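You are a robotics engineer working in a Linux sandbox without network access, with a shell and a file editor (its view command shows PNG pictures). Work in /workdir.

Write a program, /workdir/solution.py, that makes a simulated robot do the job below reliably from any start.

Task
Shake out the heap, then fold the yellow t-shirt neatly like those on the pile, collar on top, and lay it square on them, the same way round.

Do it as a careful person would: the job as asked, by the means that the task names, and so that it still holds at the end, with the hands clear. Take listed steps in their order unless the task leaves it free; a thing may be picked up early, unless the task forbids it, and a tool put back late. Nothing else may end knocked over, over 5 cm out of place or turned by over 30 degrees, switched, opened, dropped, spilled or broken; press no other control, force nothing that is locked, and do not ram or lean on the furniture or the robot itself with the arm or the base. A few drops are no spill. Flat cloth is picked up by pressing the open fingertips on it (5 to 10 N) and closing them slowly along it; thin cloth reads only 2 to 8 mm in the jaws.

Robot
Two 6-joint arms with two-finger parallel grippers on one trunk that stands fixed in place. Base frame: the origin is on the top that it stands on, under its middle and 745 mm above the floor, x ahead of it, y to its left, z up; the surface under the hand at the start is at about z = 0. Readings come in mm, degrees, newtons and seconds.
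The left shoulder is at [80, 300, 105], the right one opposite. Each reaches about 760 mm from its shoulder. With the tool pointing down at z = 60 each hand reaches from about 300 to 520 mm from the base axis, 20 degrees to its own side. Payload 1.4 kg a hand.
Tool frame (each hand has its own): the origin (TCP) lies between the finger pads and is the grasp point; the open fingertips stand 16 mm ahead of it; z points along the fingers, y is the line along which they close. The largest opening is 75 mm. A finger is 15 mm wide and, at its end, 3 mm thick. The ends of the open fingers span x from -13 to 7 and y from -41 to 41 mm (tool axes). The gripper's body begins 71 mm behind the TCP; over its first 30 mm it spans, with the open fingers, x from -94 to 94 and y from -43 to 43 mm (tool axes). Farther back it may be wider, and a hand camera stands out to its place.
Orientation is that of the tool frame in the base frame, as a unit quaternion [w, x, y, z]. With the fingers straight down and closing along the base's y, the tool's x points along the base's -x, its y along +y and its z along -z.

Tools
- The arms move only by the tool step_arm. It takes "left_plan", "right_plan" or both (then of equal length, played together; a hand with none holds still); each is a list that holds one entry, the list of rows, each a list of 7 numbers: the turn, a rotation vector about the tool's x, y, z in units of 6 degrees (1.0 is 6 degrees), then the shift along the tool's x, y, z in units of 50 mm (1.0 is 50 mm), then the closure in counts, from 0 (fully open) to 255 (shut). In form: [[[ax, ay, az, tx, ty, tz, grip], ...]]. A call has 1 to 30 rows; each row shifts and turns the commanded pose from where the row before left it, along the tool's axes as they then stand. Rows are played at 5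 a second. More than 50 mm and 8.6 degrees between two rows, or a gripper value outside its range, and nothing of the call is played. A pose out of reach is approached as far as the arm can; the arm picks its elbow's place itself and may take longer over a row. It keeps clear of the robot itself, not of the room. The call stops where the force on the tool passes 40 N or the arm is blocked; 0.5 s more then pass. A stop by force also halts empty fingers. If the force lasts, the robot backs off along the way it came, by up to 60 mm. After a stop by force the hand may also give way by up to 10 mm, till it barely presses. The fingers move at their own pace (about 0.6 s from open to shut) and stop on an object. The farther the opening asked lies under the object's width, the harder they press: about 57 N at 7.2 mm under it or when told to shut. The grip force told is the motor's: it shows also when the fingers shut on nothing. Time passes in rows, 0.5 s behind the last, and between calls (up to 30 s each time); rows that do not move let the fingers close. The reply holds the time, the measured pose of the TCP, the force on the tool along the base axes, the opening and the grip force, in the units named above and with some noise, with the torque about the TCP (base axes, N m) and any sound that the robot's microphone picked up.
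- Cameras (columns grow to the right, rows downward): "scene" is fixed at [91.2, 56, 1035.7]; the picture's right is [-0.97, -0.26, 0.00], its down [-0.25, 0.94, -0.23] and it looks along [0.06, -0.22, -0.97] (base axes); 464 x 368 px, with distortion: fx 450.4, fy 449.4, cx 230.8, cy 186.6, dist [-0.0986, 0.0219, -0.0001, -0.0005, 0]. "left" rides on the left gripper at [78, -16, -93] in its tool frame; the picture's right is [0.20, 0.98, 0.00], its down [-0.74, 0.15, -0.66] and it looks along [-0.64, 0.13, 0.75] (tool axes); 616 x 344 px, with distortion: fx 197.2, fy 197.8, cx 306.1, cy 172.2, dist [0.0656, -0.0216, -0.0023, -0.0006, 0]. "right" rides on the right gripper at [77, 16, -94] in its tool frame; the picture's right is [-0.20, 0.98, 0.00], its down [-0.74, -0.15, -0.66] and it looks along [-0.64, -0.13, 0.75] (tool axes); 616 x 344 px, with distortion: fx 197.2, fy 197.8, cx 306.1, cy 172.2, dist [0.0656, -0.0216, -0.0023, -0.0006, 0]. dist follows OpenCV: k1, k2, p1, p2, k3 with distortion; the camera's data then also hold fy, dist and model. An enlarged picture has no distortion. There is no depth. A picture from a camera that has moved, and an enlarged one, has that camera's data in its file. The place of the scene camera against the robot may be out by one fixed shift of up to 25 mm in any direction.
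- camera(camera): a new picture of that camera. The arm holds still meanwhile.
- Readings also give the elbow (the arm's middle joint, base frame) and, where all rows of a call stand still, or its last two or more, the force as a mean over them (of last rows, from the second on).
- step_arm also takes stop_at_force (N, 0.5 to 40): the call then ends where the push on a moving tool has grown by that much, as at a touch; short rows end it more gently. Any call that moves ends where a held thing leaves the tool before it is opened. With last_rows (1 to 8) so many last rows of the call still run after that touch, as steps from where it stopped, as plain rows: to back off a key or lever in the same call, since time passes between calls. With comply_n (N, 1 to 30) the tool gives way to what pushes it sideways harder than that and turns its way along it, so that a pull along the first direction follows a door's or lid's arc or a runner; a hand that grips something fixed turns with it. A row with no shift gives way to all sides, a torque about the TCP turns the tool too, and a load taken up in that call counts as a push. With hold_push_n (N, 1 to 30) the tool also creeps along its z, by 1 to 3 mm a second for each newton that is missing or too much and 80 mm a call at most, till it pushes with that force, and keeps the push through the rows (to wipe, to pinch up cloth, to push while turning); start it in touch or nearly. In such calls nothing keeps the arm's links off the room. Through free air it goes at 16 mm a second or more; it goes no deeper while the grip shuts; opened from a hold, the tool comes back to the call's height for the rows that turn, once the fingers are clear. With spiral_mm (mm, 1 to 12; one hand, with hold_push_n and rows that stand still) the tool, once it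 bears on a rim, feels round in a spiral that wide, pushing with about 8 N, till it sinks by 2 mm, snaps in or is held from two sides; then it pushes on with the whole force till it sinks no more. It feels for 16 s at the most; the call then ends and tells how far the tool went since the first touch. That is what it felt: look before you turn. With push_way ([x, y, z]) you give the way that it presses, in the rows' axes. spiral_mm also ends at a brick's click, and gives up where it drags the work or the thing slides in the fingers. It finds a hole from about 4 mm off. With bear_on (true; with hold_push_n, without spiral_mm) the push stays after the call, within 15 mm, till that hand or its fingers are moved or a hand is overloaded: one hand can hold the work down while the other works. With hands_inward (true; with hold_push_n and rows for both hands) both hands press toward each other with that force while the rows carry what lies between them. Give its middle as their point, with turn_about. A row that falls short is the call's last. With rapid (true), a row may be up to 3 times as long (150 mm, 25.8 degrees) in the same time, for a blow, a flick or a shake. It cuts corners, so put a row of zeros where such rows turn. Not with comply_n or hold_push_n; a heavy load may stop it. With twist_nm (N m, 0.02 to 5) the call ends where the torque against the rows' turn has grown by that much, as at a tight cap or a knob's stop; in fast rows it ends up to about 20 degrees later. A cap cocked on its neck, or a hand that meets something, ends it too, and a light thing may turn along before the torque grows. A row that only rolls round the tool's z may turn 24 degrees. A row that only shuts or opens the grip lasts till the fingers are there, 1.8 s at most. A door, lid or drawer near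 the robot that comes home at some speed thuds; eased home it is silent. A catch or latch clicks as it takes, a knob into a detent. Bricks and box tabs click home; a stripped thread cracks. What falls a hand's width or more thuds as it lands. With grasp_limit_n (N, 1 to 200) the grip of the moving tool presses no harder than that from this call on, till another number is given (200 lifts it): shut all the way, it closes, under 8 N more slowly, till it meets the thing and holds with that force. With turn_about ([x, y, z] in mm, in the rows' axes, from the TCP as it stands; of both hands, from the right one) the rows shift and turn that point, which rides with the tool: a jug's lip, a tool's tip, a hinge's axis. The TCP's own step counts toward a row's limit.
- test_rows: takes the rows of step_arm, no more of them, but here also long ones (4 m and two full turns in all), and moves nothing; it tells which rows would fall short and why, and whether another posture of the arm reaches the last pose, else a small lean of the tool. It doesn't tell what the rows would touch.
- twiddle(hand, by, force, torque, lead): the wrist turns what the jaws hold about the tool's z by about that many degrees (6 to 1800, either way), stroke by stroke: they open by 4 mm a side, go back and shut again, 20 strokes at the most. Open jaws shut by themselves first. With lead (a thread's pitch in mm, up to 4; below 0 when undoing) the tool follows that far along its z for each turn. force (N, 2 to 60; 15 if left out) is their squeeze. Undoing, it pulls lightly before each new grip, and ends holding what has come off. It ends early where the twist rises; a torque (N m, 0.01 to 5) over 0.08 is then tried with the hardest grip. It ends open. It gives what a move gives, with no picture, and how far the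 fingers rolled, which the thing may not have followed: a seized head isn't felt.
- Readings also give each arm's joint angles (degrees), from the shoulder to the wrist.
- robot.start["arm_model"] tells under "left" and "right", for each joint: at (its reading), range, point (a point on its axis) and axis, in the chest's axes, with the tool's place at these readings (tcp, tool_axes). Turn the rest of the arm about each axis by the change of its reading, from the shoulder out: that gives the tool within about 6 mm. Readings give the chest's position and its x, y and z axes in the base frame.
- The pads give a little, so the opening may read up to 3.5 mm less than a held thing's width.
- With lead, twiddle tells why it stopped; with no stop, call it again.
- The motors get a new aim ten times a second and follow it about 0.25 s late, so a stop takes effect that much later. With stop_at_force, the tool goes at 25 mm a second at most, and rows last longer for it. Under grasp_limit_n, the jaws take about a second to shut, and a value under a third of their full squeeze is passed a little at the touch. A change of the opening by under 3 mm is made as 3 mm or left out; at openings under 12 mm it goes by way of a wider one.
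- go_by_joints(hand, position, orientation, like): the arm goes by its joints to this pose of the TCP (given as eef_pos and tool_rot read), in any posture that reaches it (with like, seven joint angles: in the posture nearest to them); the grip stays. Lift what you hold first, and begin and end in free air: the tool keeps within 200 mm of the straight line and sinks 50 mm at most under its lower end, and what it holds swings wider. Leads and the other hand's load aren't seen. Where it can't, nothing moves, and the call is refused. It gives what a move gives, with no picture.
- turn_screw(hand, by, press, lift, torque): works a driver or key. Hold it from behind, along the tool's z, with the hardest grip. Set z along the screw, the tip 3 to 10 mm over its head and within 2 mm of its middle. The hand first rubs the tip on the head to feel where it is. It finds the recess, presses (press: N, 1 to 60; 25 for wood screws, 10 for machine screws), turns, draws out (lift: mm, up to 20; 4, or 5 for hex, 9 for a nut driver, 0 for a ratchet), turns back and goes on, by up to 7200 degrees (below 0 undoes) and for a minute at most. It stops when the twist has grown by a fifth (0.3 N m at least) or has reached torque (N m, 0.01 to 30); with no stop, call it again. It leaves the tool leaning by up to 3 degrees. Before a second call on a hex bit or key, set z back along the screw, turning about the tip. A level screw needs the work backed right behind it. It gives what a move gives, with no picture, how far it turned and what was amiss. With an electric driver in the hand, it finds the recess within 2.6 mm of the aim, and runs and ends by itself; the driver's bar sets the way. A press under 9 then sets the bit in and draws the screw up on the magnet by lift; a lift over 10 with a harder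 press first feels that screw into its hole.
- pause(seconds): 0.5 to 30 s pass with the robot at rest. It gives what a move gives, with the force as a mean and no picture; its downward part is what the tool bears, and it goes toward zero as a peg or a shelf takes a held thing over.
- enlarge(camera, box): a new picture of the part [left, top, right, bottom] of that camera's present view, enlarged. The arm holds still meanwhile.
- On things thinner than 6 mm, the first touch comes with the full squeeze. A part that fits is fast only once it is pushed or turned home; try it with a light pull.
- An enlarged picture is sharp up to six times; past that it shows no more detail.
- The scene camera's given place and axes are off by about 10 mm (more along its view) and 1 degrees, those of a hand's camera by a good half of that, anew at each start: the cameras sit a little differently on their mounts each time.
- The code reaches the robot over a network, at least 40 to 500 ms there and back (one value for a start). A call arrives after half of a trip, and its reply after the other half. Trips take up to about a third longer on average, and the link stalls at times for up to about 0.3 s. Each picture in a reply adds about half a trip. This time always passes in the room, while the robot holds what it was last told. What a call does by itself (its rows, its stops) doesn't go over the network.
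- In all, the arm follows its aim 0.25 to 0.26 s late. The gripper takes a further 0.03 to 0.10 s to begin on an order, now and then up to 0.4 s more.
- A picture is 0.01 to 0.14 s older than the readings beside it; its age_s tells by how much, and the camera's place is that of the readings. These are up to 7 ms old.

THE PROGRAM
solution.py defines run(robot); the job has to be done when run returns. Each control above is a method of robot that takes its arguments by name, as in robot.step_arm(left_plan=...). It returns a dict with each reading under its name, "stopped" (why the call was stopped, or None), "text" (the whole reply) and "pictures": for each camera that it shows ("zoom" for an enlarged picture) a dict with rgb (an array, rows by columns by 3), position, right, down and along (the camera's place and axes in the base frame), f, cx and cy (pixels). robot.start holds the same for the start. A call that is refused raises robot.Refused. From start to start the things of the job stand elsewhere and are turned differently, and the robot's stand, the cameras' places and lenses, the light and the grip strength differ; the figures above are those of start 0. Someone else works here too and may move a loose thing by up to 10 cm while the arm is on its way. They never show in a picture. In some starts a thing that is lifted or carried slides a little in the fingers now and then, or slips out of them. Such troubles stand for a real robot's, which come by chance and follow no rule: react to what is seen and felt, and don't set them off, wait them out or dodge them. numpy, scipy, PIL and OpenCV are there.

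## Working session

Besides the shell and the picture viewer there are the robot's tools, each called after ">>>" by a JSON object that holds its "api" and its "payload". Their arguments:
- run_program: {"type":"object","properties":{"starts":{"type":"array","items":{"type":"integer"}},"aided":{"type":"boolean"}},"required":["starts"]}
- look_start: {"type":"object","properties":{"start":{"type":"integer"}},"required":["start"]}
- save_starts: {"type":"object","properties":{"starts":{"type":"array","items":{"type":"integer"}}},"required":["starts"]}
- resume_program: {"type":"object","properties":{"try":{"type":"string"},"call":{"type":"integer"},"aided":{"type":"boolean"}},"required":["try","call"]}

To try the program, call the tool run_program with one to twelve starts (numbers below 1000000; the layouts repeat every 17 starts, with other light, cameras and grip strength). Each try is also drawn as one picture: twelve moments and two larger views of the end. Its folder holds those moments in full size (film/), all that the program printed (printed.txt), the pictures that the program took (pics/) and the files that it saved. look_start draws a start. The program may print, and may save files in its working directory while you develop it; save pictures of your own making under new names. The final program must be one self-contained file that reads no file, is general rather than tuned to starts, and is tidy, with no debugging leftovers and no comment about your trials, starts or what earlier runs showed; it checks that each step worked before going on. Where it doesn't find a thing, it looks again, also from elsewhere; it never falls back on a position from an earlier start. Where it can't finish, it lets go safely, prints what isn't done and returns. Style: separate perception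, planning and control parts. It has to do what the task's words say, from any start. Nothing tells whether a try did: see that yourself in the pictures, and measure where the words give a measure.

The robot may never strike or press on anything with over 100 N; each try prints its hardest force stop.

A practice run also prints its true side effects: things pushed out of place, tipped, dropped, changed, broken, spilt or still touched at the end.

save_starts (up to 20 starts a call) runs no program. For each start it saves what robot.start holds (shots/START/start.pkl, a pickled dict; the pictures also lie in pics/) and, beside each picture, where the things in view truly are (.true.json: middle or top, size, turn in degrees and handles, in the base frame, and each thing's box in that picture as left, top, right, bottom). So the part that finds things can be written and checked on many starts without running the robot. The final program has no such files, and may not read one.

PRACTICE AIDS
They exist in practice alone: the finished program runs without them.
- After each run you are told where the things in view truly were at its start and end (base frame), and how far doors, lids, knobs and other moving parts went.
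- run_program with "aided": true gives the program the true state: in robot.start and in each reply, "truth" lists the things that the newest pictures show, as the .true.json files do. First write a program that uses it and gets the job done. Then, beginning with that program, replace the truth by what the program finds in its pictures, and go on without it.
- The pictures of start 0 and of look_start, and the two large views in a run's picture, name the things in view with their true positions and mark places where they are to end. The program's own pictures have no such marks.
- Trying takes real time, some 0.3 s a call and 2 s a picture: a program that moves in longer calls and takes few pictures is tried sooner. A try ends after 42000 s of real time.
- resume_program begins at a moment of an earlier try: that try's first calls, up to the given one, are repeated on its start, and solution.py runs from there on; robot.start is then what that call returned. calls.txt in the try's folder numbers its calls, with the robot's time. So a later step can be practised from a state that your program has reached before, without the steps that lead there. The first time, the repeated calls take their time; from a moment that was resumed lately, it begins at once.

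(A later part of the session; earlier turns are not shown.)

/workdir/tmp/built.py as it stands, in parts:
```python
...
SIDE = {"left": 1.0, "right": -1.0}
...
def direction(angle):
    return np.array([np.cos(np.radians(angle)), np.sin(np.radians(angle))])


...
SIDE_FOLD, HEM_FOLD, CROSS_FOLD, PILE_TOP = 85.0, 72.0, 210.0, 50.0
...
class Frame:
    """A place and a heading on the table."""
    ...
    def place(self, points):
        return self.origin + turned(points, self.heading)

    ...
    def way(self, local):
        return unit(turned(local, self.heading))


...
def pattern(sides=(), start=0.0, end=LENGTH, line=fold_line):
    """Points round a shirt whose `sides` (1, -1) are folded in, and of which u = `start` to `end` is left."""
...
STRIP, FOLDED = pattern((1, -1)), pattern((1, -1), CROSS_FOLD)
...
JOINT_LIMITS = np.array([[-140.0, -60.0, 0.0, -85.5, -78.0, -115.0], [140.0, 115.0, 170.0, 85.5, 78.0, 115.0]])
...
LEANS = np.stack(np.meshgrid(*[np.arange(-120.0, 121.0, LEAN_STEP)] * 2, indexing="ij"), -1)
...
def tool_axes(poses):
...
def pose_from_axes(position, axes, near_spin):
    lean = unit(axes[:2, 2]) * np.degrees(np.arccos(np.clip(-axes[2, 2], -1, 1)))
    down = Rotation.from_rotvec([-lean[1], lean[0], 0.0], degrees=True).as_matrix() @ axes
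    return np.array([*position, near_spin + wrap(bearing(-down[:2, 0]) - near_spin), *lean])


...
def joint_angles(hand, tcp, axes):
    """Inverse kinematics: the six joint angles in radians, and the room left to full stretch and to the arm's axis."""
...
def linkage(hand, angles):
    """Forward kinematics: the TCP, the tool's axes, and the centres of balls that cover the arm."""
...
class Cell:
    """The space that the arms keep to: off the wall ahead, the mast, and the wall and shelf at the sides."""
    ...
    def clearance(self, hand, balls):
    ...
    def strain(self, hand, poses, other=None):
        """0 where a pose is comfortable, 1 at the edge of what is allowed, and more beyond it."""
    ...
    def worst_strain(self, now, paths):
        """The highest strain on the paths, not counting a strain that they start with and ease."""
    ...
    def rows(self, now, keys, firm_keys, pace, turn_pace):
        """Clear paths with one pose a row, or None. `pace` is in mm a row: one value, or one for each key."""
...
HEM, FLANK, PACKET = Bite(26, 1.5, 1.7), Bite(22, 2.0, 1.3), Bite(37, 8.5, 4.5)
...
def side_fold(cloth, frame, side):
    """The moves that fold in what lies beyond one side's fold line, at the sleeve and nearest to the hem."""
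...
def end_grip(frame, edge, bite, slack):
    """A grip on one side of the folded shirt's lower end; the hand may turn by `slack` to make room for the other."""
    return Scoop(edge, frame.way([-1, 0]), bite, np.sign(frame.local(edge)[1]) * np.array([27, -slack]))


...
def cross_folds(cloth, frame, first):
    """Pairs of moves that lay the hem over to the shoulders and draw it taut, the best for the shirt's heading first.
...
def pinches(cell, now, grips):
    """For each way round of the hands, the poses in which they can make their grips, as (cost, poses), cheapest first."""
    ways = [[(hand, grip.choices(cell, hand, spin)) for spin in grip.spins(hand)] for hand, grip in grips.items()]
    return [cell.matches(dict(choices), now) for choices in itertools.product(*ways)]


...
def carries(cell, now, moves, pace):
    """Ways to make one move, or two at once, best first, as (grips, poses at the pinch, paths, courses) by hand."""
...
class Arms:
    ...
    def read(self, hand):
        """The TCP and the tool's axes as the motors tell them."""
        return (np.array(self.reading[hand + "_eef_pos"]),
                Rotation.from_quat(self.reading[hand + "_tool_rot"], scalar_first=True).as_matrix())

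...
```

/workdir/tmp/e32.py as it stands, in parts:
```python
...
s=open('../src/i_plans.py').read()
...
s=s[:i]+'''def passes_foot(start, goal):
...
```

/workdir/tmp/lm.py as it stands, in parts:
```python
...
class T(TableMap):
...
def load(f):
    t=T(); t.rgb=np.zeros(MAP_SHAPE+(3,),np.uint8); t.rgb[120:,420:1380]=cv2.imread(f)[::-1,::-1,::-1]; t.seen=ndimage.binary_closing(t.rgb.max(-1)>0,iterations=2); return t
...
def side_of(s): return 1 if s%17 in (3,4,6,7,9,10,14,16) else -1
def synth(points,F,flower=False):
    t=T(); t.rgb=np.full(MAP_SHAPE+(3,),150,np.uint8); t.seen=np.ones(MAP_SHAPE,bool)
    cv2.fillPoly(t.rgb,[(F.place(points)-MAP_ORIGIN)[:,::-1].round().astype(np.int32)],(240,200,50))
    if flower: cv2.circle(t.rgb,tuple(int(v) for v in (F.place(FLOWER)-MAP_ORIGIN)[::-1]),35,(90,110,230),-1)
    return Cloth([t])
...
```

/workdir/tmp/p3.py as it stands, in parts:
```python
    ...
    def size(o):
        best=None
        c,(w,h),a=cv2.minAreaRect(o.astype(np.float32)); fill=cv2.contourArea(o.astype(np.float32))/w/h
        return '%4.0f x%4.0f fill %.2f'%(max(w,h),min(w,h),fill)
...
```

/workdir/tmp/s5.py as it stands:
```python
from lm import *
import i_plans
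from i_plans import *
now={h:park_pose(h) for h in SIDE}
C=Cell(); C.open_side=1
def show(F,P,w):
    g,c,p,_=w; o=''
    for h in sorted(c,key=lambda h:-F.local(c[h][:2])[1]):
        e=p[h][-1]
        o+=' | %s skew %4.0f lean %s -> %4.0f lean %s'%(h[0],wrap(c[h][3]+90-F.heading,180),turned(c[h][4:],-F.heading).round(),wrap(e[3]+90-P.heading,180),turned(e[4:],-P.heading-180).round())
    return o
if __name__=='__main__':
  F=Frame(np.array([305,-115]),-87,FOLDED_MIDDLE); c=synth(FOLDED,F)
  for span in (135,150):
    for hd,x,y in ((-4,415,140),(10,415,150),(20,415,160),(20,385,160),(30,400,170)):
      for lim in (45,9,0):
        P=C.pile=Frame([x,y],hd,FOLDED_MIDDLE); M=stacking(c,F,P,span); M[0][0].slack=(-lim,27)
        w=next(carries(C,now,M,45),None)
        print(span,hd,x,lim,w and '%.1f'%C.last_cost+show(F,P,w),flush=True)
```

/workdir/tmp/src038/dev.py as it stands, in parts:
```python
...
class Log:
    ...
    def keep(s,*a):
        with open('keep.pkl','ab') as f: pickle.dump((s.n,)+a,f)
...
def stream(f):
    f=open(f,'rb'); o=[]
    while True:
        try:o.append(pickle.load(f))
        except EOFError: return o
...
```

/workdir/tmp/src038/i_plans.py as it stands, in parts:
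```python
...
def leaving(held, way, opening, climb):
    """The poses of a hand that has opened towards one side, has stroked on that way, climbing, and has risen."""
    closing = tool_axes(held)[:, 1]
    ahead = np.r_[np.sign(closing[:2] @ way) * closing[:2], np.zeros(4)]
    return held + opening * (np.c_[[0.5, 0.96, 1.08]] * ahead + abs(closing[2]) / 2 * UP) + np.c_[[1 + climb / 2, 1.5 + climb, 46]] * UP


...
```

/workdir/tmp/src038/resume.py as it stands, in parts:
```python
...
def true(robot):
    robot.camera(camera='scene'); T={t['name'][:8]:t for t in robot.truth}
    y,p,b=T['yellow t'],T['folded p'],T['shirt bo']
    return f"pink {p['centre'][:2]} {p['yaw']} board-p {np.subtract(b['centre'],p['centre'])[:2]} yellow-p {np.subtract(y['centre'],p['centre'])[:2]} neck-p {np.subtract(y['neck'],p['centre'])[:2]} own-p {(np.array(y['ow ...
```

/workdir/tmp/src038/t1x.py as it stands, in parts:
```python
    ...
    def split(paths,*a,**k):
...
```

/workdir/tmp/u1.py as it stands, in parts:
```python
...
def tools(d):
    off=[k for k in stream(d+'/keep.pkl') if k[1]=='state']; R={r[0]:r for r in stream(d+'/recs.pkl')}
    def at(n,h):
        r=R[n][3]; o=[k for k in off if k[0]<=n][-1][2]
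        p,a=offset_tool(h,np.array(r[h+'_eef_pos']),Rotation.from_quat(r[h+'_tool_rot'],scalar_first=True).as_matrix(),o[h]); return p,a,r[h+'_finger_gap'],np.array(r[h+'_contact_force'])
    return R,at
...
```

View /workdir/tmp/a.png

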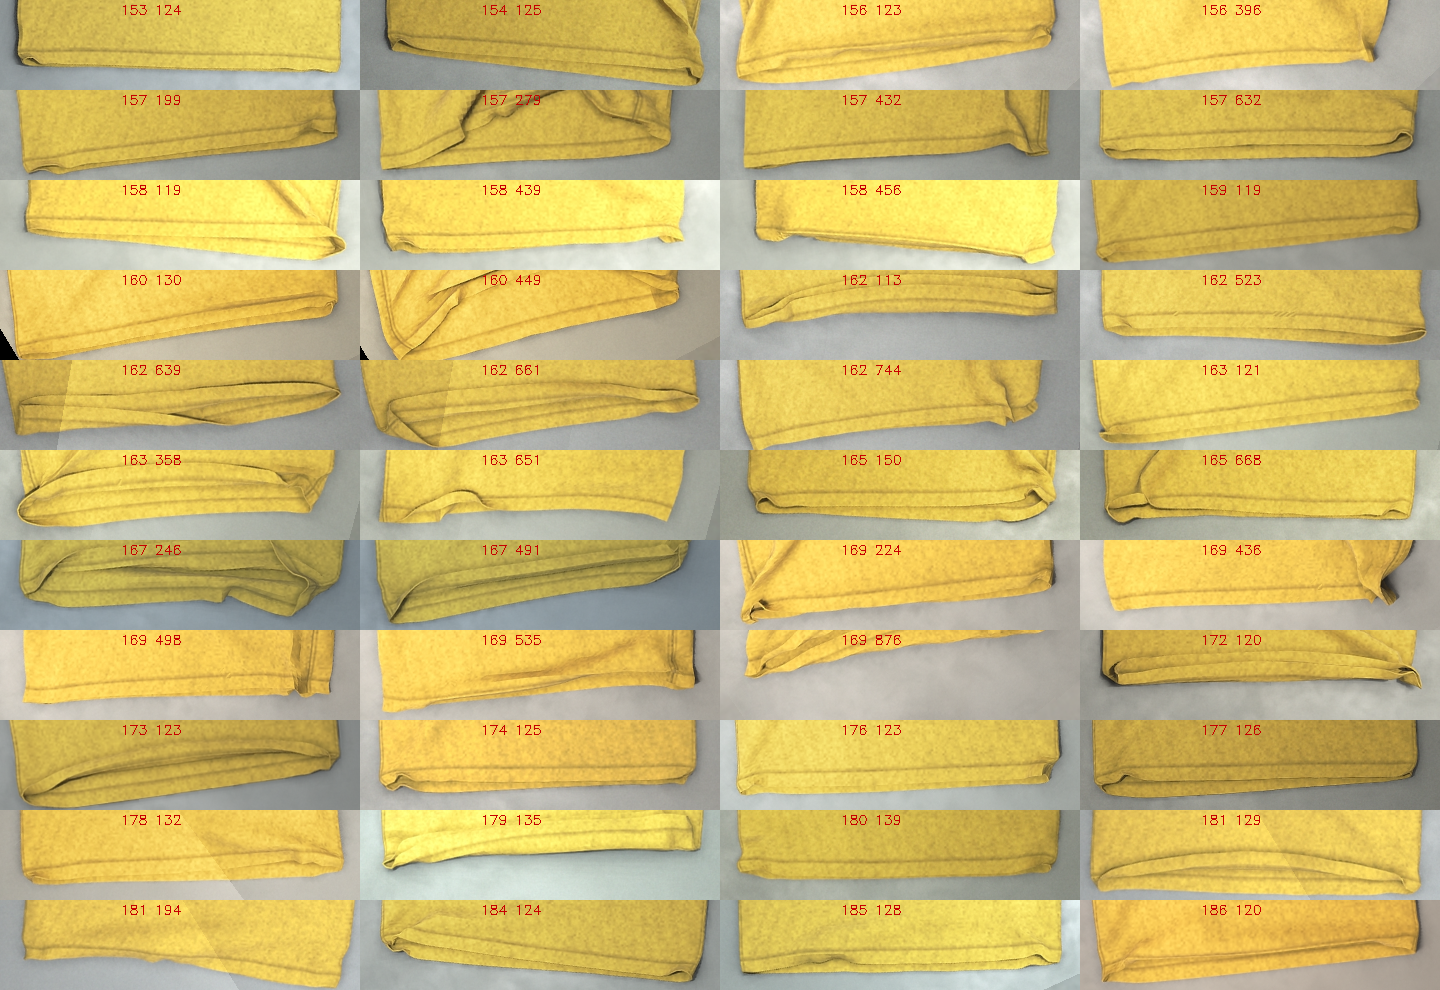

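```bash
cd /workdir/tmp; cat > v5.py <<'E'
from u1 import *
from i_plans import *
for d in sorted(glob.glob('/workdir/runs/038_*')):
    R,at=tools(d); L=open(d+'/log.txt').read().split('\n'); n=0; ev=[]; st=[k for k in stream(d+'/keep.pkl') if k[1]=='state']
    for l in L:
        if l[:1].isdigit(): n=int(l.split()[0])
        elif l.startswith(('# opened','# located')): ev.append((n,l))
    print(d[-3:],[(b[1].split()[2],a[1].split()[2]) for a,b in zip(ev,ev[1:]+[(0,'# x end')]) if a[1].startswith('# opened')])
    k=[a[0] for a,b in zip(ev,ev[1:]) if a[1].startswith('# opened') and b[1].startswith('# located hem')][0]
    C=Cell(); C.open_side=side_of(int(d[-3:])); C.offsets=[s for s in st if s[0]<=k][-1][2]
    now={h:pose_from_axes(*at(k-1,h)[:2],0.) for h in SIDE}
    for h in SIDE:
        P=np.vstack([now[h],leaving(now[h],direction(170*SIDE[h]),48,0)]); a,room=joint_angles(h,P[:,:3],tool_axes(P)); B=linkage(h,a)[2]; dg=np.degrees(a-C.offsets[h]); m=np.minimum(dg-JOINT_LIMITS[0],JOINT_LIMITS[1]-dg)
        print('   ',h[0],now[h].round(),'j',m.argmin(1)+1,m.min(1).round(),'room',room.round(),'cl',C.clearance(h,B).round())
E
python v5.py
```

```text
172 [('cuff', '20'), ('hem', '8'), ('side', '38'), ('side', '38'), ('tuck', '38'), ('half', '8'), ('half', '48'), ('end', '48')]
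    l [184. 151.  26. -76.  -7. -33.] j [3 3 3 2] [24. 22. 20. 25.] room [28. 24. 20. 19.] cl [ -1. -20. -36. -37.]
    r [ 170. -156.   20.   75.   -3.   -6.] j [4 4 4 4] [28. 28. 28. 17.] room [43. 41. 40. 40.] cl [10.  1. -3. -0.]
173 [('cuff', '48'), ('hem', '20'), ('sidehang', '48'), ('side', '38'), ('half', '48'), ('end', '48')]
    l [165. 154.  21. -85.  -3.   6.] j [4 4 4 4] [28. 28. 27. 16.] room [42. 39. 38. 38.] cl [ 13.  -1. -11.  -7.]
    r [ 192. -153.   18.   86.   -1.   28.] j [3 3 3 2] [22. 20. 17. 22.] room [26. 22. 18. 17.] cl [ 11. -11. -31. -44.]
174 [('cuff', '48'), ('hem', '20'), ('sidehang', '48'), ('rehang', '34'), ('rehang', '48'), ('side', '38'), ('half', '48'), ('end', '48')]
    l [172. 147.  21. -75.  -2.   5.] j [4 4 4 4] [27. 26. 26. 15.] room [44. 43. 42. 42.] cl [16.  8.  5.  6.]
    r [ 183. -146.   26.   85.   -1.   28.] j [3 3 3 2] [22. 20. 18. 22.] room [26. 22. 19. 18.] cl [  5. -16. -37. -48.]
176 [('cuff', '48'), ('hem', '20'), ('sidehang', '48'), ('rehang', '48'), ('rehang', '48'), ('side', '38'), ('half', '48'), ('end', '48')]
    l [168. 150.  20. -84.  -2.   5.] j [4 4 4 4] [31. 30. 30. 19.] room [43. 41. 39. 39.] cl [16.  3. -6. -3.]
    r [ 186. -151.   22.   87.   -2.   29.] j [3 3 3 2] [21. 19. 17. 21.] room [25. 21. 17. 17.] cl [  8. -14. -36. -48.]
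177 [('cuff', '48'), ('hem', '20'), ('sidehang', '48'), ('rehang', '48'), ('side', '38'), ('half', '48'), ('half', '20'), ('end', '48')]
    l [161. 156.  19. -86.  -3.   6.] j [4 4 4 4] [33. 32. 32. 21.] room [41. 38. 37. 37.] cl [  9.  -6. -16. -11.]
    r [ 197. -148.   21.   86.    1.   29.] j [3 3 3 2] [22. 19. 17. 22.] room [27. 22. 19. 18.] cl [ 11.  -8. -31. -44.]
178 [('cuff', '48'), ('hem', '20'), ('side', '38'), ('side', '38'), ('half', '48'), ('end', '48')]
    l [190. 144.  20. -85.  -1. -29.] j [3 3 3 2] [22. 19. 17. 22.] room [26. 22. 19. 18.] cl [ 11. -10. -32. -45.]
    r [ 172. -153.   22.   75.   -2.   -6.] j [4 4 4 4] [29. 29. 28. 17.] room [43. 42. 41. 41.] cl [12.  4. -0.  2.]
179 [('cuff', '48'), ('hem', '8'), ('sidehang', '48'), ('rehang', '34'), ('rehang', '48'), ('rehang', '48'), ('side', '38'), ('half', '48'), ('end', '48')]
    l [171. 151.  22. -84.  -3.   6.] j [4 4 4 4] [29. 29. 28. 17.] room [43. 41. 39. 39.] cl [18.  5. -5. -3.]
    r [ 185. -151.   22.   67.  -16.   39.] j [3 3 3 3] [28. 26. 22. 30.] room [34. 29. 26. 25.] cl [  0. -16. -30. -32.]
180 [('cuff', '48'), ('hem', '8'), ('sidehang', '48'), ('side', '38'), ('half', '38'), ('half', '38'), ('half', '38'), ('end', '38')]
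    l [170. 149.  24. -84.  -3.   5.] j [4 4 4 4] [33. 32. 32. 21.] room [43. 41. 39. 39.] cl [19.  5. -4. -2.]
    r [ 189. -152.   21.   76.   -7.   34.] j [3 3 3 2] [23. 20. 17. 25.] room [28. 24. 20. 19.] cl [  3. -17. -33. -36.]
181 [('cuff', '48'), ('hem', '48'), ('hem', '34'), ('side', '38'), ('side', '38'), ('tuck', '38'), ('half', '48'), ('end', '48')]
    l [192. 152.  22. -96.  -7. -34.] j [3 3 3 2] [23. 19. 16. 20.] room [26. 20. 16. 15.] cl [ 10.   5. -19. -30.]
    r [ 172. -152.   21.   75.   -2.   -5.] j [4 4 4 4] [32. 32. 32. 20.] room [43. 42. 41. 41.] cl [12.  3. -1.  2.]
184 [('cuff', '48'), ('hem', '8'), ('sidehang', '48'), ('rehang', '48'), ('side', '38'), ('half', '48'), ('half', '38'), ('half', '38'), ('end', '48')]
    l [182. 152.  20. -85.  -1.   6.] j [4 4 4 4] [30. 29. 29. 18.] room [44. 42. 40. 39.] cl [25. 10. -2. -0.]
    r [ 181. -152.   25.   66.  -17.   39.] j [3 3 3 4] [28. 26. 22. 26.] room [33. 29. 25. 25.] cl [ -4. -20. -33. -33.]
185 [('cuff', '48'), ('hem', '48'), ('side', '38'), ('side', '38'), ('half', '48'), ('half', '38'), ('end', '48')]
    l [186. 150.  24. -94.  -7. -34.] j [3 3 3 2] [22. 19. 16. 19.] room [25. 20. 15. 14.] cl [ 11.  -2. -27. -38.]
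    r [ 170. -151.   20.   75.   -3.   -5.] j [4 4 4 4] [29. 28. 28. 17.] room [44. 42. 41. 41.] cl [13.  4.  0.  3.]
186 [('cuff', '48'), ('hem', '20'), ('sidehang', '48'), ('rehang', '48'), ('side', '38'), ('half', '38'), ('half', '48'), ('half', '20'), ('half', '20'), ('half', '20'), ('end', '48')]
    l [165. 155.  23. -85.  -3.   5.] j [4 4 4 4] [28. 27. 27. 16.] room [41. 39. 37. 37.] cl [ 12.  -2. -12.  -8.]
    r [ 192. -157.   22.   87.   -2.   29.] j [3 3 3 2] [22. 19. 17. 21.] room [26. 21. 17. 16.] cl [ 11. -11. -31. -43.]
```

```bash
cd /workdir/tmp; cat > v6.py <<'E'
from u1 import *
from i_plans import *
for d in sorted(glob.glob('/workdir/runs/038_*'))[:7]:
    R,at=tools(d); L=open(d+'/log.txt').read().split('\n'); n=0; ev=[]; st=[k for k in stream(d+'/keep.pkl') if k[1]=='state']
    for l in L:
        if l[:1].isdigit(): n=int(l.split()[0])
        elif l.startswith(('# opened','# located')): ev.append((n,l))
    k=[a[0] for a,b in zip(ev,ev[1:]) if a[1].startswith('# opened') and b[1].startswith('# located hem')][0]
    C=Cell(); C.open_side=side_of(int(d[-3:])); C.offsets=[s for s in st if s[0]<=k][-1][2]
    now={h:pose_from_axes(*at(k-1,h)[:2],0.) for h in SIDE}
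    for h in SIDE:
        o=''
        for dx in (0,15,30):
          for op in (48,34):
            p=now[h]+[dx,0,0,0,0,0]; P=leaving(p,direction(170*SIDE[h]),op,0)[1]; T=np.tile(P,LEANS.shape[:2]+(1,)); T[...,4:]+=LEANS; s=C.strain(h,T); size=np.where(s<1,np.linalg.norm(LEANS,axis=-1),999); i=np.unravel_index(size.argmin(),size.shape)
            o+=' | %d/%d %s'%(dx,op,LEANS[i].astype(int).tolist() if size[i]<999 else None)
        print(d[-3:],h[0],now[h].round().astype(int).tolist(),o)
E
python v6.py; grep -h "table\|Table" ../runs/038_start172/*.txt | head -3; python - <<'E'
import json,glob
print(json.load(open('/workdir/shots/0/pics/000_scene.true.json')).keys())
E
```

```text
172 l [184, 151, 26, -76, -7, -33]  | 0/48 [-24, 18] | 0/34 [-24, 6] | 15/48 [-24, 0] | 15/34 [-18, 0] | 30/48 [-18, -6] | 30/34 [-6, 0]
172 r [170, -156, 20, 75, -3, -6]  | 0/48 [-6, 0] | 0/34 [-6, 0] | 15/48 [0, 0] | 15/34 [0, 0] | 30/48 [0, 0] | 30/34 [0, 0]
173 l [165, 154, 21, -85, -3, 6]  | 0/48 [-6, 6] | 0/34 [-6, 0] | 15/48 [-6, 0] | 15/34 [0, 0] | 30/48 [0, 0] | 30/34 [0, 0]
173 r [192, -153, 18, 86, -1, 28]  | 0/48 [-24, -6] | 0/34 [-18, 0] | 15/48 [-12, -6] | 15/34 [-6, 0] | 30/48 [-6, 0] | 30/34 [0, 0]
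174 l [172, 147, 21, -75, -2, 5]  | 0/48 [0, 0] | 0/34 [0, 0] | 15/48 [0, 0] | 15/34 [0, 0] | 30/48 [0, 0] | 30/34 [0, 0]
174 r [183, -146, 26, 85, -1, 28]  | 0/48 [-30, -6] | 0/34 [-30, 0] | 15/48 [-24, 6] | 15/34 [-12, 0] | 30/48 [-6, -6] | 30/34 [0, 0]
176 l [168, 150, 20, -84, -2, 5]  | 0/48 [0, 6] | 0/34 [-6, 0] | 15/48 [0, 0] | 15/34 [0, 0] | 30/48 [0, 0] | 30/34 [0, 0]
176 r [186, -151, 22, 87, -2, 29]  | 0/48 [-30, 0] | 0/34 [-24, 0] | 15/48 [-18, 0] | 15/34 [-6, -6] | 30/48 [-6, 0] | 30/34 [0, 0]
177 l [161, 156, 19, -86, -3, 6]  | 0/48 [-6, 18] | 0/34 [-6, 6] | 15/48 [-6, 6] | 15/34 [-6, 0] | 30/48 [0, 0] | 30/34 [0, 0]
177 r [197, -148, 21, 86, 1, 29]  | 0/48 [-24, 0] | 0/34 [-12, -6] | 15/48 [-12, 0] | 15/34 [-6, 0] | 30/48 [0, 0] | 30/34 [0, 0]
178 l [190, 144, 20, -85, -1, -29]  | 0/48 [-24, 6] | 0/34 [-18, 0] | 15/48 [-12, 6] | 15/34 [-6, 0] | 30/48 [-6, 0] | 30/34 [0, 0]
178 r [172, -153, 22, 75, -2, -6]  | 0/48 [-6, 0] | 0/34 [0, 0] | 15/48 [0, 0] | 15/34 [0, 0] | 30/48 [0, 0] | 30/34 [0, 0]
179 l [171, 151, 22, -84, -3, 6]  | 0/48 [-6, 0] | 0/34 [0, 0] | 15/48 [0, 0] | 15/34 [0, 0] | 30/48 [0, 0] | 30/34 [0, 0]
179 r [185, -151, 22, 67, -16, 39]  | 0/48 [-24, -6] | 0/34 [-12, -12] | 15/48 [-12, -6] | 15/34 [-6, -6] | 30/48 [-6, 0] | 30/34 [0, 0]
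dict_keys(['time_s', 'things'])
```

```bash
cd /workdir/tmp; grep -h "located sidehang\|located rehang\|located half\|located side " ../runs/038_start{173,174,176,177,179,180,184,186}/log.txt | cut -c1-70 | head -60; cat > v7.py <<'E'
from s5 import *
def room(end,ways,gently=False):
    for op in (48,34,20):
        keys={h:leaving(end[h],w,op,10.*gently) for h,w in ways.items()}; opened={h:np.linspace(end[h],p[0],4) for h,p in keys.items()}
        if C.worst_strain(end,opened)<1.3 and C.rows({**end,**{h:p[0] for h,p in keys.items()}},{h:p[1:] for h,p in keys.items()},(),22.,20.): return op
    return 0
def best(F,span,slack=9):
    G=[end_grip(F,F.place([CROSS_FOLD,v]),PACKET,slack) for v in (-span/2,span/2)]
    for g in G: g.slack=(-slack,slack)
    f=[m[0] for m in pinches(C,now,dict(left=G[0],right=G[1])) if m]
    return '%4.1f'%min(m[0] for m in f) if f else ' -  '
def one(hd,x,y):
    F=Frame([x,y],hd,[CROSS_FOLD,0]); C.pile=None; o='%4d %3d %4d'%(hd,x,y)
    c=synth(pattern([-1]),F); w=next(carries(C,now,side_fold(c,F,1),40),None); o+=' side '+('%4.1f'%C.last_cost if w else ' -  ')
    c=synth(STRIP,F); w=next(carries(C,now,next(cross_folds(c,F,-1)),45),None)
    o+=' H2 '+('%4.1f %s %s rel %d'%(C.last_cost,[w[1][h][4:].round().astype(int).tolist() for h in SIDE],[w[2][h][-1][4:].round().astype(int).tolist() for h in SIDE],room({h:p[-1] for h,p in w[2].items()},{h:F.way([1,0]) for h in SIDE})) if w else ' -  ')
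    return o+' T1 '+' '.join(best(F,s) for s in (135,128,120,112))
if __name__=='__main__':
  for hd in (-88,-96,-104):
    for y in (-5,-35,-65):
      for x in (295,315,335): print(one(hd,x,y),flush=True)
E
time python v7.py
```

```text
# located sidehang [307.9 209.5] -88.7 0.93 102959.0
# located side [302.7 213.3] -86.7 0.97 67773.0
# located half [324.3 211.8] -91.8 0.95 35746.0
# located sidehang [312.2 217.4] -90.9 0.85 97910.0
# located rehang [291.6 206.2] -85.5 0.98 102439.0
# located rehang [296.2 202.6] -86.2 1.0 106429.0
# located side [289.5 205.9] -84.9 1.0 67921.0
# located half [288.5 206.5] -86.1 1.0 36299.0
# located sidehang [304.2 210.9] -88.4 0.98 102021.0
# located rehang [305.3 205.5] -88.5 0.97 106100.0
# located rehang [310.3 203. ] -87.7 0.96 110632.0
# located side [305.4 205.9] -86.7 0.99 68331.0
# located half [311.8 202.4] -88.5 1.0 36724.0
# located sidehang [295.8 225.6] -87.2 0.9 98938.0
# located rehang [309.2 205.5] -89.3 0.91 105835.0
# located side [301.3 211. ] -87.2 0.94 69748.0
# located half [315.1 207. ] -90.9 0.95 38854.0
# located half [321.8 204. ] -91.8 0.94 37776.0
# located sidehang [305.8 221. ] -91.2 0.81 90194.0
# located rehang [306.5 209.3] -88.0 0.95 97886.0
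# located rehang [305.7 202.2] -87.2 0.87 104998.0
# located rehang [309.2 201.4] -87.5 0.78 112871.0
# located side [300.3 210.6] -85.5 0.96 66807.0
# located half [285.  209.9] -84.6 0.97 34209.0
# located sidehang [302.3 217.7] -89.2 0.96 107197.0
# located side [293.9 223. ] -88.8 0.96 65632.0
# located half [304.9 218. ] -91.0 0.74 58452.0
# located half [303.8 218.2] -90.8 0.71 57917.0
# located half [297.6 219.4] -89.7 0.71 57478.0
# located sidehang [309.3 227.6] -90.5 0.9 99962.0
# located rehang [303.6 199.4] -87.3 0.94 102078.0
# located side [304.  204.7] -87.4 1.0 65820.0
# located half [293.3 203.3] -87.3 0.95 34335.0
# located half [313.3 200.2] -91.4 0.88 33628.0
# located half [319.8 195.3] -91.9 0.86 33374.0
# located sidehang [284.6 194.8] -86.4 0.79 102155.0
# located rehang [302.4 204.8] -88.8 0.86 104233.0
# located side [297.5 216.5] -87.4 0.92 66251.0
# located half [298.3 217.9] -87.5 0.89 65824.0
# located half [296.4 217.8] -88.1 0.99 36257.0
# located half [308.5 216.4] -90.1 1.0 35571.0
# located half [326.4 209.7] -93.1 0.96 35066.0
# located half [337.6 206.6] -95.1 0.96 35014.0
 -88 295   -5 side  3.5 H2  6.8 [[4, -22], [29, 24]] [[0, -27], [14, 42]] rel 48 T1  -    -    -    -  
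 -88 315   -5 side  4.0 H2  6.6 [[4, -22], [29, 24]] [[8, -20], [18, 53]] rel 48 T1  7.0  -    -    -  
 -88 335   -5 side  7.7 H2  6.6 [[4, -22], [29, 24]] [[4, -27], [28, 41]] rel 48 T1  -    -    -    -  
 -88 295  -35 side  3.2 H2  7.6 [[4, -22], [29, 24]] [[-1, -33], [18, 31]] rel 48 T1  6.4  6.7  7.0  -  
 -88 315  -35 side  3.9 H2  7.5 [[-3, -16], [32, 19]] [[-1, -33], [18, 35]] rel 48 T1  6.9  -    9.1  -  
 -88 335  -35 side  7.6 H2  7.7 [[-3, -16], [32, 19]] [[-5, -40], [34, 34]] rel 48 T1  -    -    -    -  
 -88 295  -65 side  3.5 H2  9.3 [[22, 4], [-23, 19]] [[5, -33], [-8, 49]] rel 48 T1  6.5  6.7  -    -  
 -88 315  -65 side  4.0 H2  9.0 [[-7, -9], [32, 19]] [[-5, -40], [28, 19]] rel 48 T1  6.4  6.7  -    -  
 -88 335  -65 side  7.2 H2  8.9 [[-3, -16], [32, 19]] [[7, -45], [27, 21]] rel 48 T1  -    -    -    -  
 -96 295   -5 side  3.4 H2  8.4 [[1, -23], [32, 20]] [[-10, -32], [7, 44]] rel 48 T1  -    -    -    -  
 -96 315   -5 side  3.8 H2  7.3 [[1, -23], [32, 20]] [[0, -27], [17, 53]] rel 48 T1  -    -    -    -  
 -96 335   -5 side  4.8 H2  7.3 [[1, -23], [32, 20]] [[4, -27], [16, 47]] rel 48 T1  9.4  -    -    -  
 -96 295  -35 side  3.3 H2  8.3 [[16, -1], [-23, 30]] [[-4, -27], [-8, 55]] rel 48 T1  -    -    -    -  
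 -96 315  -35 side  3.8 H2  8.3 [[1, -23], [32, 20]] [[-5, -33], [13, 42]] rel 48 T1  6.9  7.8  7.6  -  
 -96 335  -35 side  4.7 H2  7.8 [[1, -23], [32, 20]] [[0, -33], [20, 39]] rel 48 T1  6.8  -    -    -  
 -96 295  -65 side  3.3 H2  8.7 [[23, 1], [-20, 22]] [[4, -27], [-7, 44]] rel 48 T1  5.8  6.3  7.0  7.5
 -96 315  -65 side  3.6 H2  9.3 [[16, -1], [-23, 30]] [[5, -33], [-9, 49]] rel 48 T1  5.9  6.6  6.9  -  
 -96 335  -65 side  4.5 H2  8.6 [[1, -23], [32, 20]] [[1, -46], [22, 29]] rel 48 T1  6.8  7.5  7.4  -  
-104 295   -5 side  3.1 H2  9.3 [[23, 1], [-23, 29]] [[12, -25], [-13, 59]] rel 48 T1  -    -    -    -  
-104 315   -5 side  3.7 H2  9.2 [[-2, -22], [34, 15]] [[-10, -32], [1, 40]] rel 48 T1  8.2  -    -    -  
-104 335   -5 side  5.2 H2  9.0 [[-2, -22], [34, 15]] [[-5, -33], [8, 49]] rel 48 T1  7.6  9.4  9.3  -  
-104 295  -35 side  3.3 H2  8.8 [[23, 1], [-20, 22]] [[-8, -20], [-14, 46]] rel 48 T1  -    -    -    -  
-104 315  -35 side  4.0 H2 10.4 [[-2, -22], [34, 15]] [[-5, -33], [1, 40]] rel 48 T1  -    -    -    -  
-104 335  -35 side  6.8 H2  8.9 [[-2, -22], [34, 15]] [[-5, -33], [7, 40]] rel 48 T1  6.8  -    9.4  -  
-104 295  -65 side  4.4 H2  8.9 [[23, 1], [-20, 22]] [[-8, -26], [-13, 34]] rel 48 T1  -    -    -    -  
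-104 315  -65 side  4.2 H2  9.5 [[16, -3], [-18, 33]] [[0, -27], [-7, 43]] rel 48 T1  5.7  6.5  6.9  8.3
-104 335  -65 side  6.2 H2  9.1 [[16, -3], [-18, 33]] [[10, -35], [0, 44]] rel 48 T1  6.5  6.6  6.9  -  
real	1m1.690s
user	1m1.456s
sys	0m1.116s
```

```bash
cd /workdir/tmp; python u1.py 038 173,174,176,177,177:1,179,184,184:1,184:2,186,186:1,186:2,186:3 t1 1.9 | cut -c1-200
```

```text
173 l  [g51 z-0/6 F6] [g51 z-1/6 F9] [g32 z-2/2 F19] [g32 z-1/2 F11] [g31 z0/6 F2] [g4 z0/1 F2] lag -4.0 gap 4.2 [ 2.5 -3.5  4.4]
173 l  [g11 z0/3 F2] [g62 z-1/10 F6] [g62 z-1/9 F10] [g40 z-2/3 F22] [g40 z-2/2 F16] [g40 z-1/4 F6] [g5 z0/2 F3] lag -4.1 gap 4.7 [ 6.6 -8.5  4.6]
173 r  [g48 z-3/5 F1] [g48 z-4/3 F10] [g30 z-5/2 F12] [g6 z-1/0 F15] lag -0.0 gap 6.2 [-2.   0.  -0.2]
174 l  [g48 z-0/7 F5] [g48 z-0/6 F9] [g30 z-1/4 F14] [g10 z3/5 F0] [g6 z1/3 F7] lag -1.9 gap 5.5 [ 5.6 -0.7  5.7]
174 r  [g47 z-4/4 F2] [g47 z-6/1 F7] [g47 z-7/1 F9] [g30 z-6/0 F10] [g9 z-0/2 F4] [g9 z-3/-1 F14] lag -3.5 gap 8.9 [-5.4 -3.  -1.5]
176 l  [g48 z1/7 F12] [g30 z-0/3 F24] [g30 z1/4 F10] [g3 z3/3 F4] lag -3.3 gap 3.1 [ 2.4 -2.9  6.5]
176 l  [g12 z2/5 F3] [g60 z1/11 F11] [g39 z-0/5 F23] [g39 z1/5 F15] [g38 z2/11 F1] [g7 z5/7 F2] lag -6.9 gap 7.4 [  7.4 -11.2   9.1]
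176 r  [g50 z-1/6 F3] [g50 z-2/5 F10] [g30 z-3/4 F13] [g7 z0/2 F15] lag -3.0 gap 6.8 [-8.7 -1.8  1.5]
177 l  [g54 z1/8 F9] [g34 z1/5 F12] [g34 z2/6 F7] [g1 z4/4 F7] lag -3.0 gap 0.6 [ 3.7 -1.6  7.4]
177 l  [g12 z2/5 F3] [g66 z1/11 F10] [g42 z1/6 F18] [g42 z2/5 F13] [g42 z2/5 F8] [g2 z2/3 F3] lag -4.8 gap 1.9 [ 6.2 -9.3  6.1]
177 r  [g47 z-3/4 F8] [g30 z-3/3 F7] [g6 z-1/1 F12] lag -2.8 gap 6.0 [-1.2 -2.7  0.4]
177 l  [g50 z2/8 F7] [g50 z1/8 F10] [g32 z1/4 F20] [g32 z1/3 F15] [g32 z2/4 F9] [g4 z2/2 F16] lag 24.7 gap 3.9 [-4.1 24.5  5.4]
177 l  [g12 z1/3 F16] [g62 z1/7 F10] [g39 z1/6 F10] [g3 z5/5 F8] lag -6.2 gap 3.3 [10.5 -9.8  8.5]
177 r  [g48 z-3/4 F7] [g48 z-4/4 F10] [g30 z-4/2 F9] [g4 z-2/-1 F13] lag -0.1 gap 4.0 [ 0.7 -0.1 -1. ]
177 r  [g12 z-0/3 F3] [g60 z-4/8 F12] [g37 z-4/4 F13] [g5 z-1/1 F12] lag -2.2 gap 4.7 [-5.  -7.   0.3]
179 l  [g49 z1/7 F6] [g49 z0/7 F9] [g49 z-0/6 F13] [g30 z-1/2 F21] [g30 z-1/2 F16] [g30 z0/3 F7] [g4 z1/2 F6] lag 0.3 gap 4.0 [1.6 0.8 4.8]
179 l  [g12 z1/3 F8] [g60 z0/10 F11] [g38 z-1/5 F21] [g38 z0/5 F12] [g6 z1/3 F3] lag -2.0 gap 6.0 [ 7.8 -5.7  5.4]
179 r  [g48 z-0/6 F2] [g48 z-2/4 F5] [g48 z-3/4 F6] [g48 z-4/3 F9] [g30 z-4/2 F9] [g7 z-1/0 F15] lag 2.4 gap 6.8 [-14.2   3.3  -0.3]
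184 l  [g51 z0/7 F7] [g51 z-0/6 F9] [g31 z-1/2 F15] [g32 z-1/2 F12] [g32 z-0/2 F7] [g2 z0/1 F10] lag 13.7 gap 2.3 [-2.7 13.6  4. ]
184 l  [g12 z0/2 F10] [g63 z0/8 F8] [g63 z0/8 F8] [g62 z-0/8 F14] [g39 z-1/2 F19] [g39 z-1/1 F16] [g39 z-0/2 F8] [g2 z-1/-1 F16] lag 26.1 gap 2.1 [-0.4 21.3  2.9]
184 r  [g48 z1/8 F2] [g48 z-2/5 F2] [g48 z-4/3 F9] [g29 z-4/2 F8] [g7 z-1/1 F13] lag 2.4 gap 6.9 [-8.2  2.   0. ]
184 l  [g50 z1/7 F4] [g50 z0/6 F10] [g32 z-1/3 F15] [g32 z-1/1 F17] [g32 z-0/1 F10] [g32 z0/3 F4] [g0 z1/1 F1] lag -9.4 gap 0.0 [ 2.1 -9.2  4.3]
184 l  [g12 z1/4 F2] [g62 z0/10 F10] [g39 z-1/4 F22] [g39 z-1/3 F15] [g39 z-0/3 F10] [g39 z1/9 F1] [g0 z1/1 F1] lag -5.3 gap 0.0 [  5.  -10.2   4.3]
184 r  [g48 z1/8 F1] [g48 z-3/4 F2] [g48 z-5/2 F11] [g28 z-4/2 F10] [g7 z-1/0 F17] lag 1.1 gap 6.7 [-7.9  1.2 -0.3]
184 l  [g48 z-0/6 F6] [g48 z-0/6 F9] [g30 z-1/2 F21] [g30 z-1/1 F15] [g30 z-1/1 F13] [g30 z-0/3 F1] [g3 z1/1 F1] lag -2.3 gap 3.2 [ 1.4 -2.2  4.5]
184 l  [g12 z1/4 F1] [g60 z0/10 F10] [g38 z-1/4 F21] [g38 z-1/3 F18] [g38 z-1/2 F16] [g37 z4/12 F-0] [g6 z1/3 F-0] lag -2.2 gap 6.2 [ 5.5 -7.1  5.5]
184 r  [g48 z0/7 F1] [g48 z-3/4 F3] [g48 z-5/3 F7] [g48 z-5/2 F10] [g30 z-5/2 F13] [g6 z-1/1 F17] lag -2.7 gap 6.4 [-11.3  -0.6   0.3]
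186 l  [g54 z1/7 F10] [g34 z-0/3 F13] [g34 z0/3 F10] [g34 z1/5 F4] [g0 z2/2 F3] lag -3.4 gap 0.5 [ 2.6 -2.5  5.5]
186 l  [g12 z2/5 F0] [g66 z1/11 F8] [g66 z0/11 F13] [g41 z-1/4 F18] [g41 z-0/3 F11] [g41 z0/4 F8] [g0 z2/2 F4] lag -2.5 gap 0.0 [ 7.4 -5.9  5.2]
186 r  [g47 z-1/6 F3] [g47 z-3/4 F4] [g47 z-5/2 F10] [g30 z-5/2 F12] [g8 z-1/1 F17] lag 2.5 gap 7.7 [-1.9  2.4 -0.1]
186 l  [g50 z0/6 F8] [g50 z-0/6 F8] [g32 z-1/2 F18] [g32 z-1/1 F12] [g31 z1/6 F3] [g0 z1/1 F3] lag -4.9 gap 0.0 [ 1.8 -4.6  4.7]
186 l  [g12 z2/5 F2] [g62 z0/10 F8] [g62 z-0/10 F12] [g39 z-1/4 F21] [g40 z-1/2 F17] [g39 z-0/3 F11] [g2 z-0/-0 F18] lag 23.0 gap 2.2 [ 0.2 18.   3.4]
186 r  [g48 z-2/5 F0] [g48 z-5/2 F7] [g48 z-5/2 F7] [g48 z-6/1 F8] [g30 z-6/0 F12] [g7 z-3/-1 F17] lag 1.4 gap 7.4 [-3.1  1.4 -2. ]
186 l  [g54 z1/7 F5] [g54 z0/7 F11] [g34 z-1/2 F15] [g34 z-0/1 F12] [g34 z-0/1 F9] [g0 z-0/-0 F14] lag 24.4 gap 0.0 [-6.9 23.5  3.3]
186 l  [g12 z-0/1 F12] [g66 z0/6 F8] [g66 z0/6 F10] [g66 z-0/6 F13] [g42 z-1/2 F14] [g41 z-0/3 F9] [g2 z2/2 F8] lag -3.7 gap 1.7 [11.  -6.1  5.8]
186 r  [g48 z-1/6 F1] [g48 z-6/1 F6] [g48 z-6/1 F10] [g30 z-6/0 F10] [g6 z-4/-2 F14] lag 3.2 gap 6.5 [-1.2  3.3 -3. ]
186 l  [g50 z0/6 F6] [g50 z-0/6 F9] [g31 z-1/2 F18] [g31 z-1/1 F14] [g31 z-0/2 F7] [g4 z2/2 F2] lag -4.5 gap 3.6 [ 3.4 -3.9  5.4]
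186 l  [g12 z1/4 F2] [g62 z0/10 F6] [g62 z-0/9 F12] [g39 z-2/2 F27] [g39 z-1/1 F20] [g39 z-0/3 F11] [g5 z-1/-0 F19] lag 24.1 gap 4.8 [ 1.4 18.9  3. ]
186 r  [g48 z-3/4 F2] [g48 z-5/2 F6] [g48 z-6/1 F9] [g30 z-6/-1 F10] [g5 z-5/-4 F9] lag 4.3 gap 5.0 [-1.7  4.5 -4.1]
```

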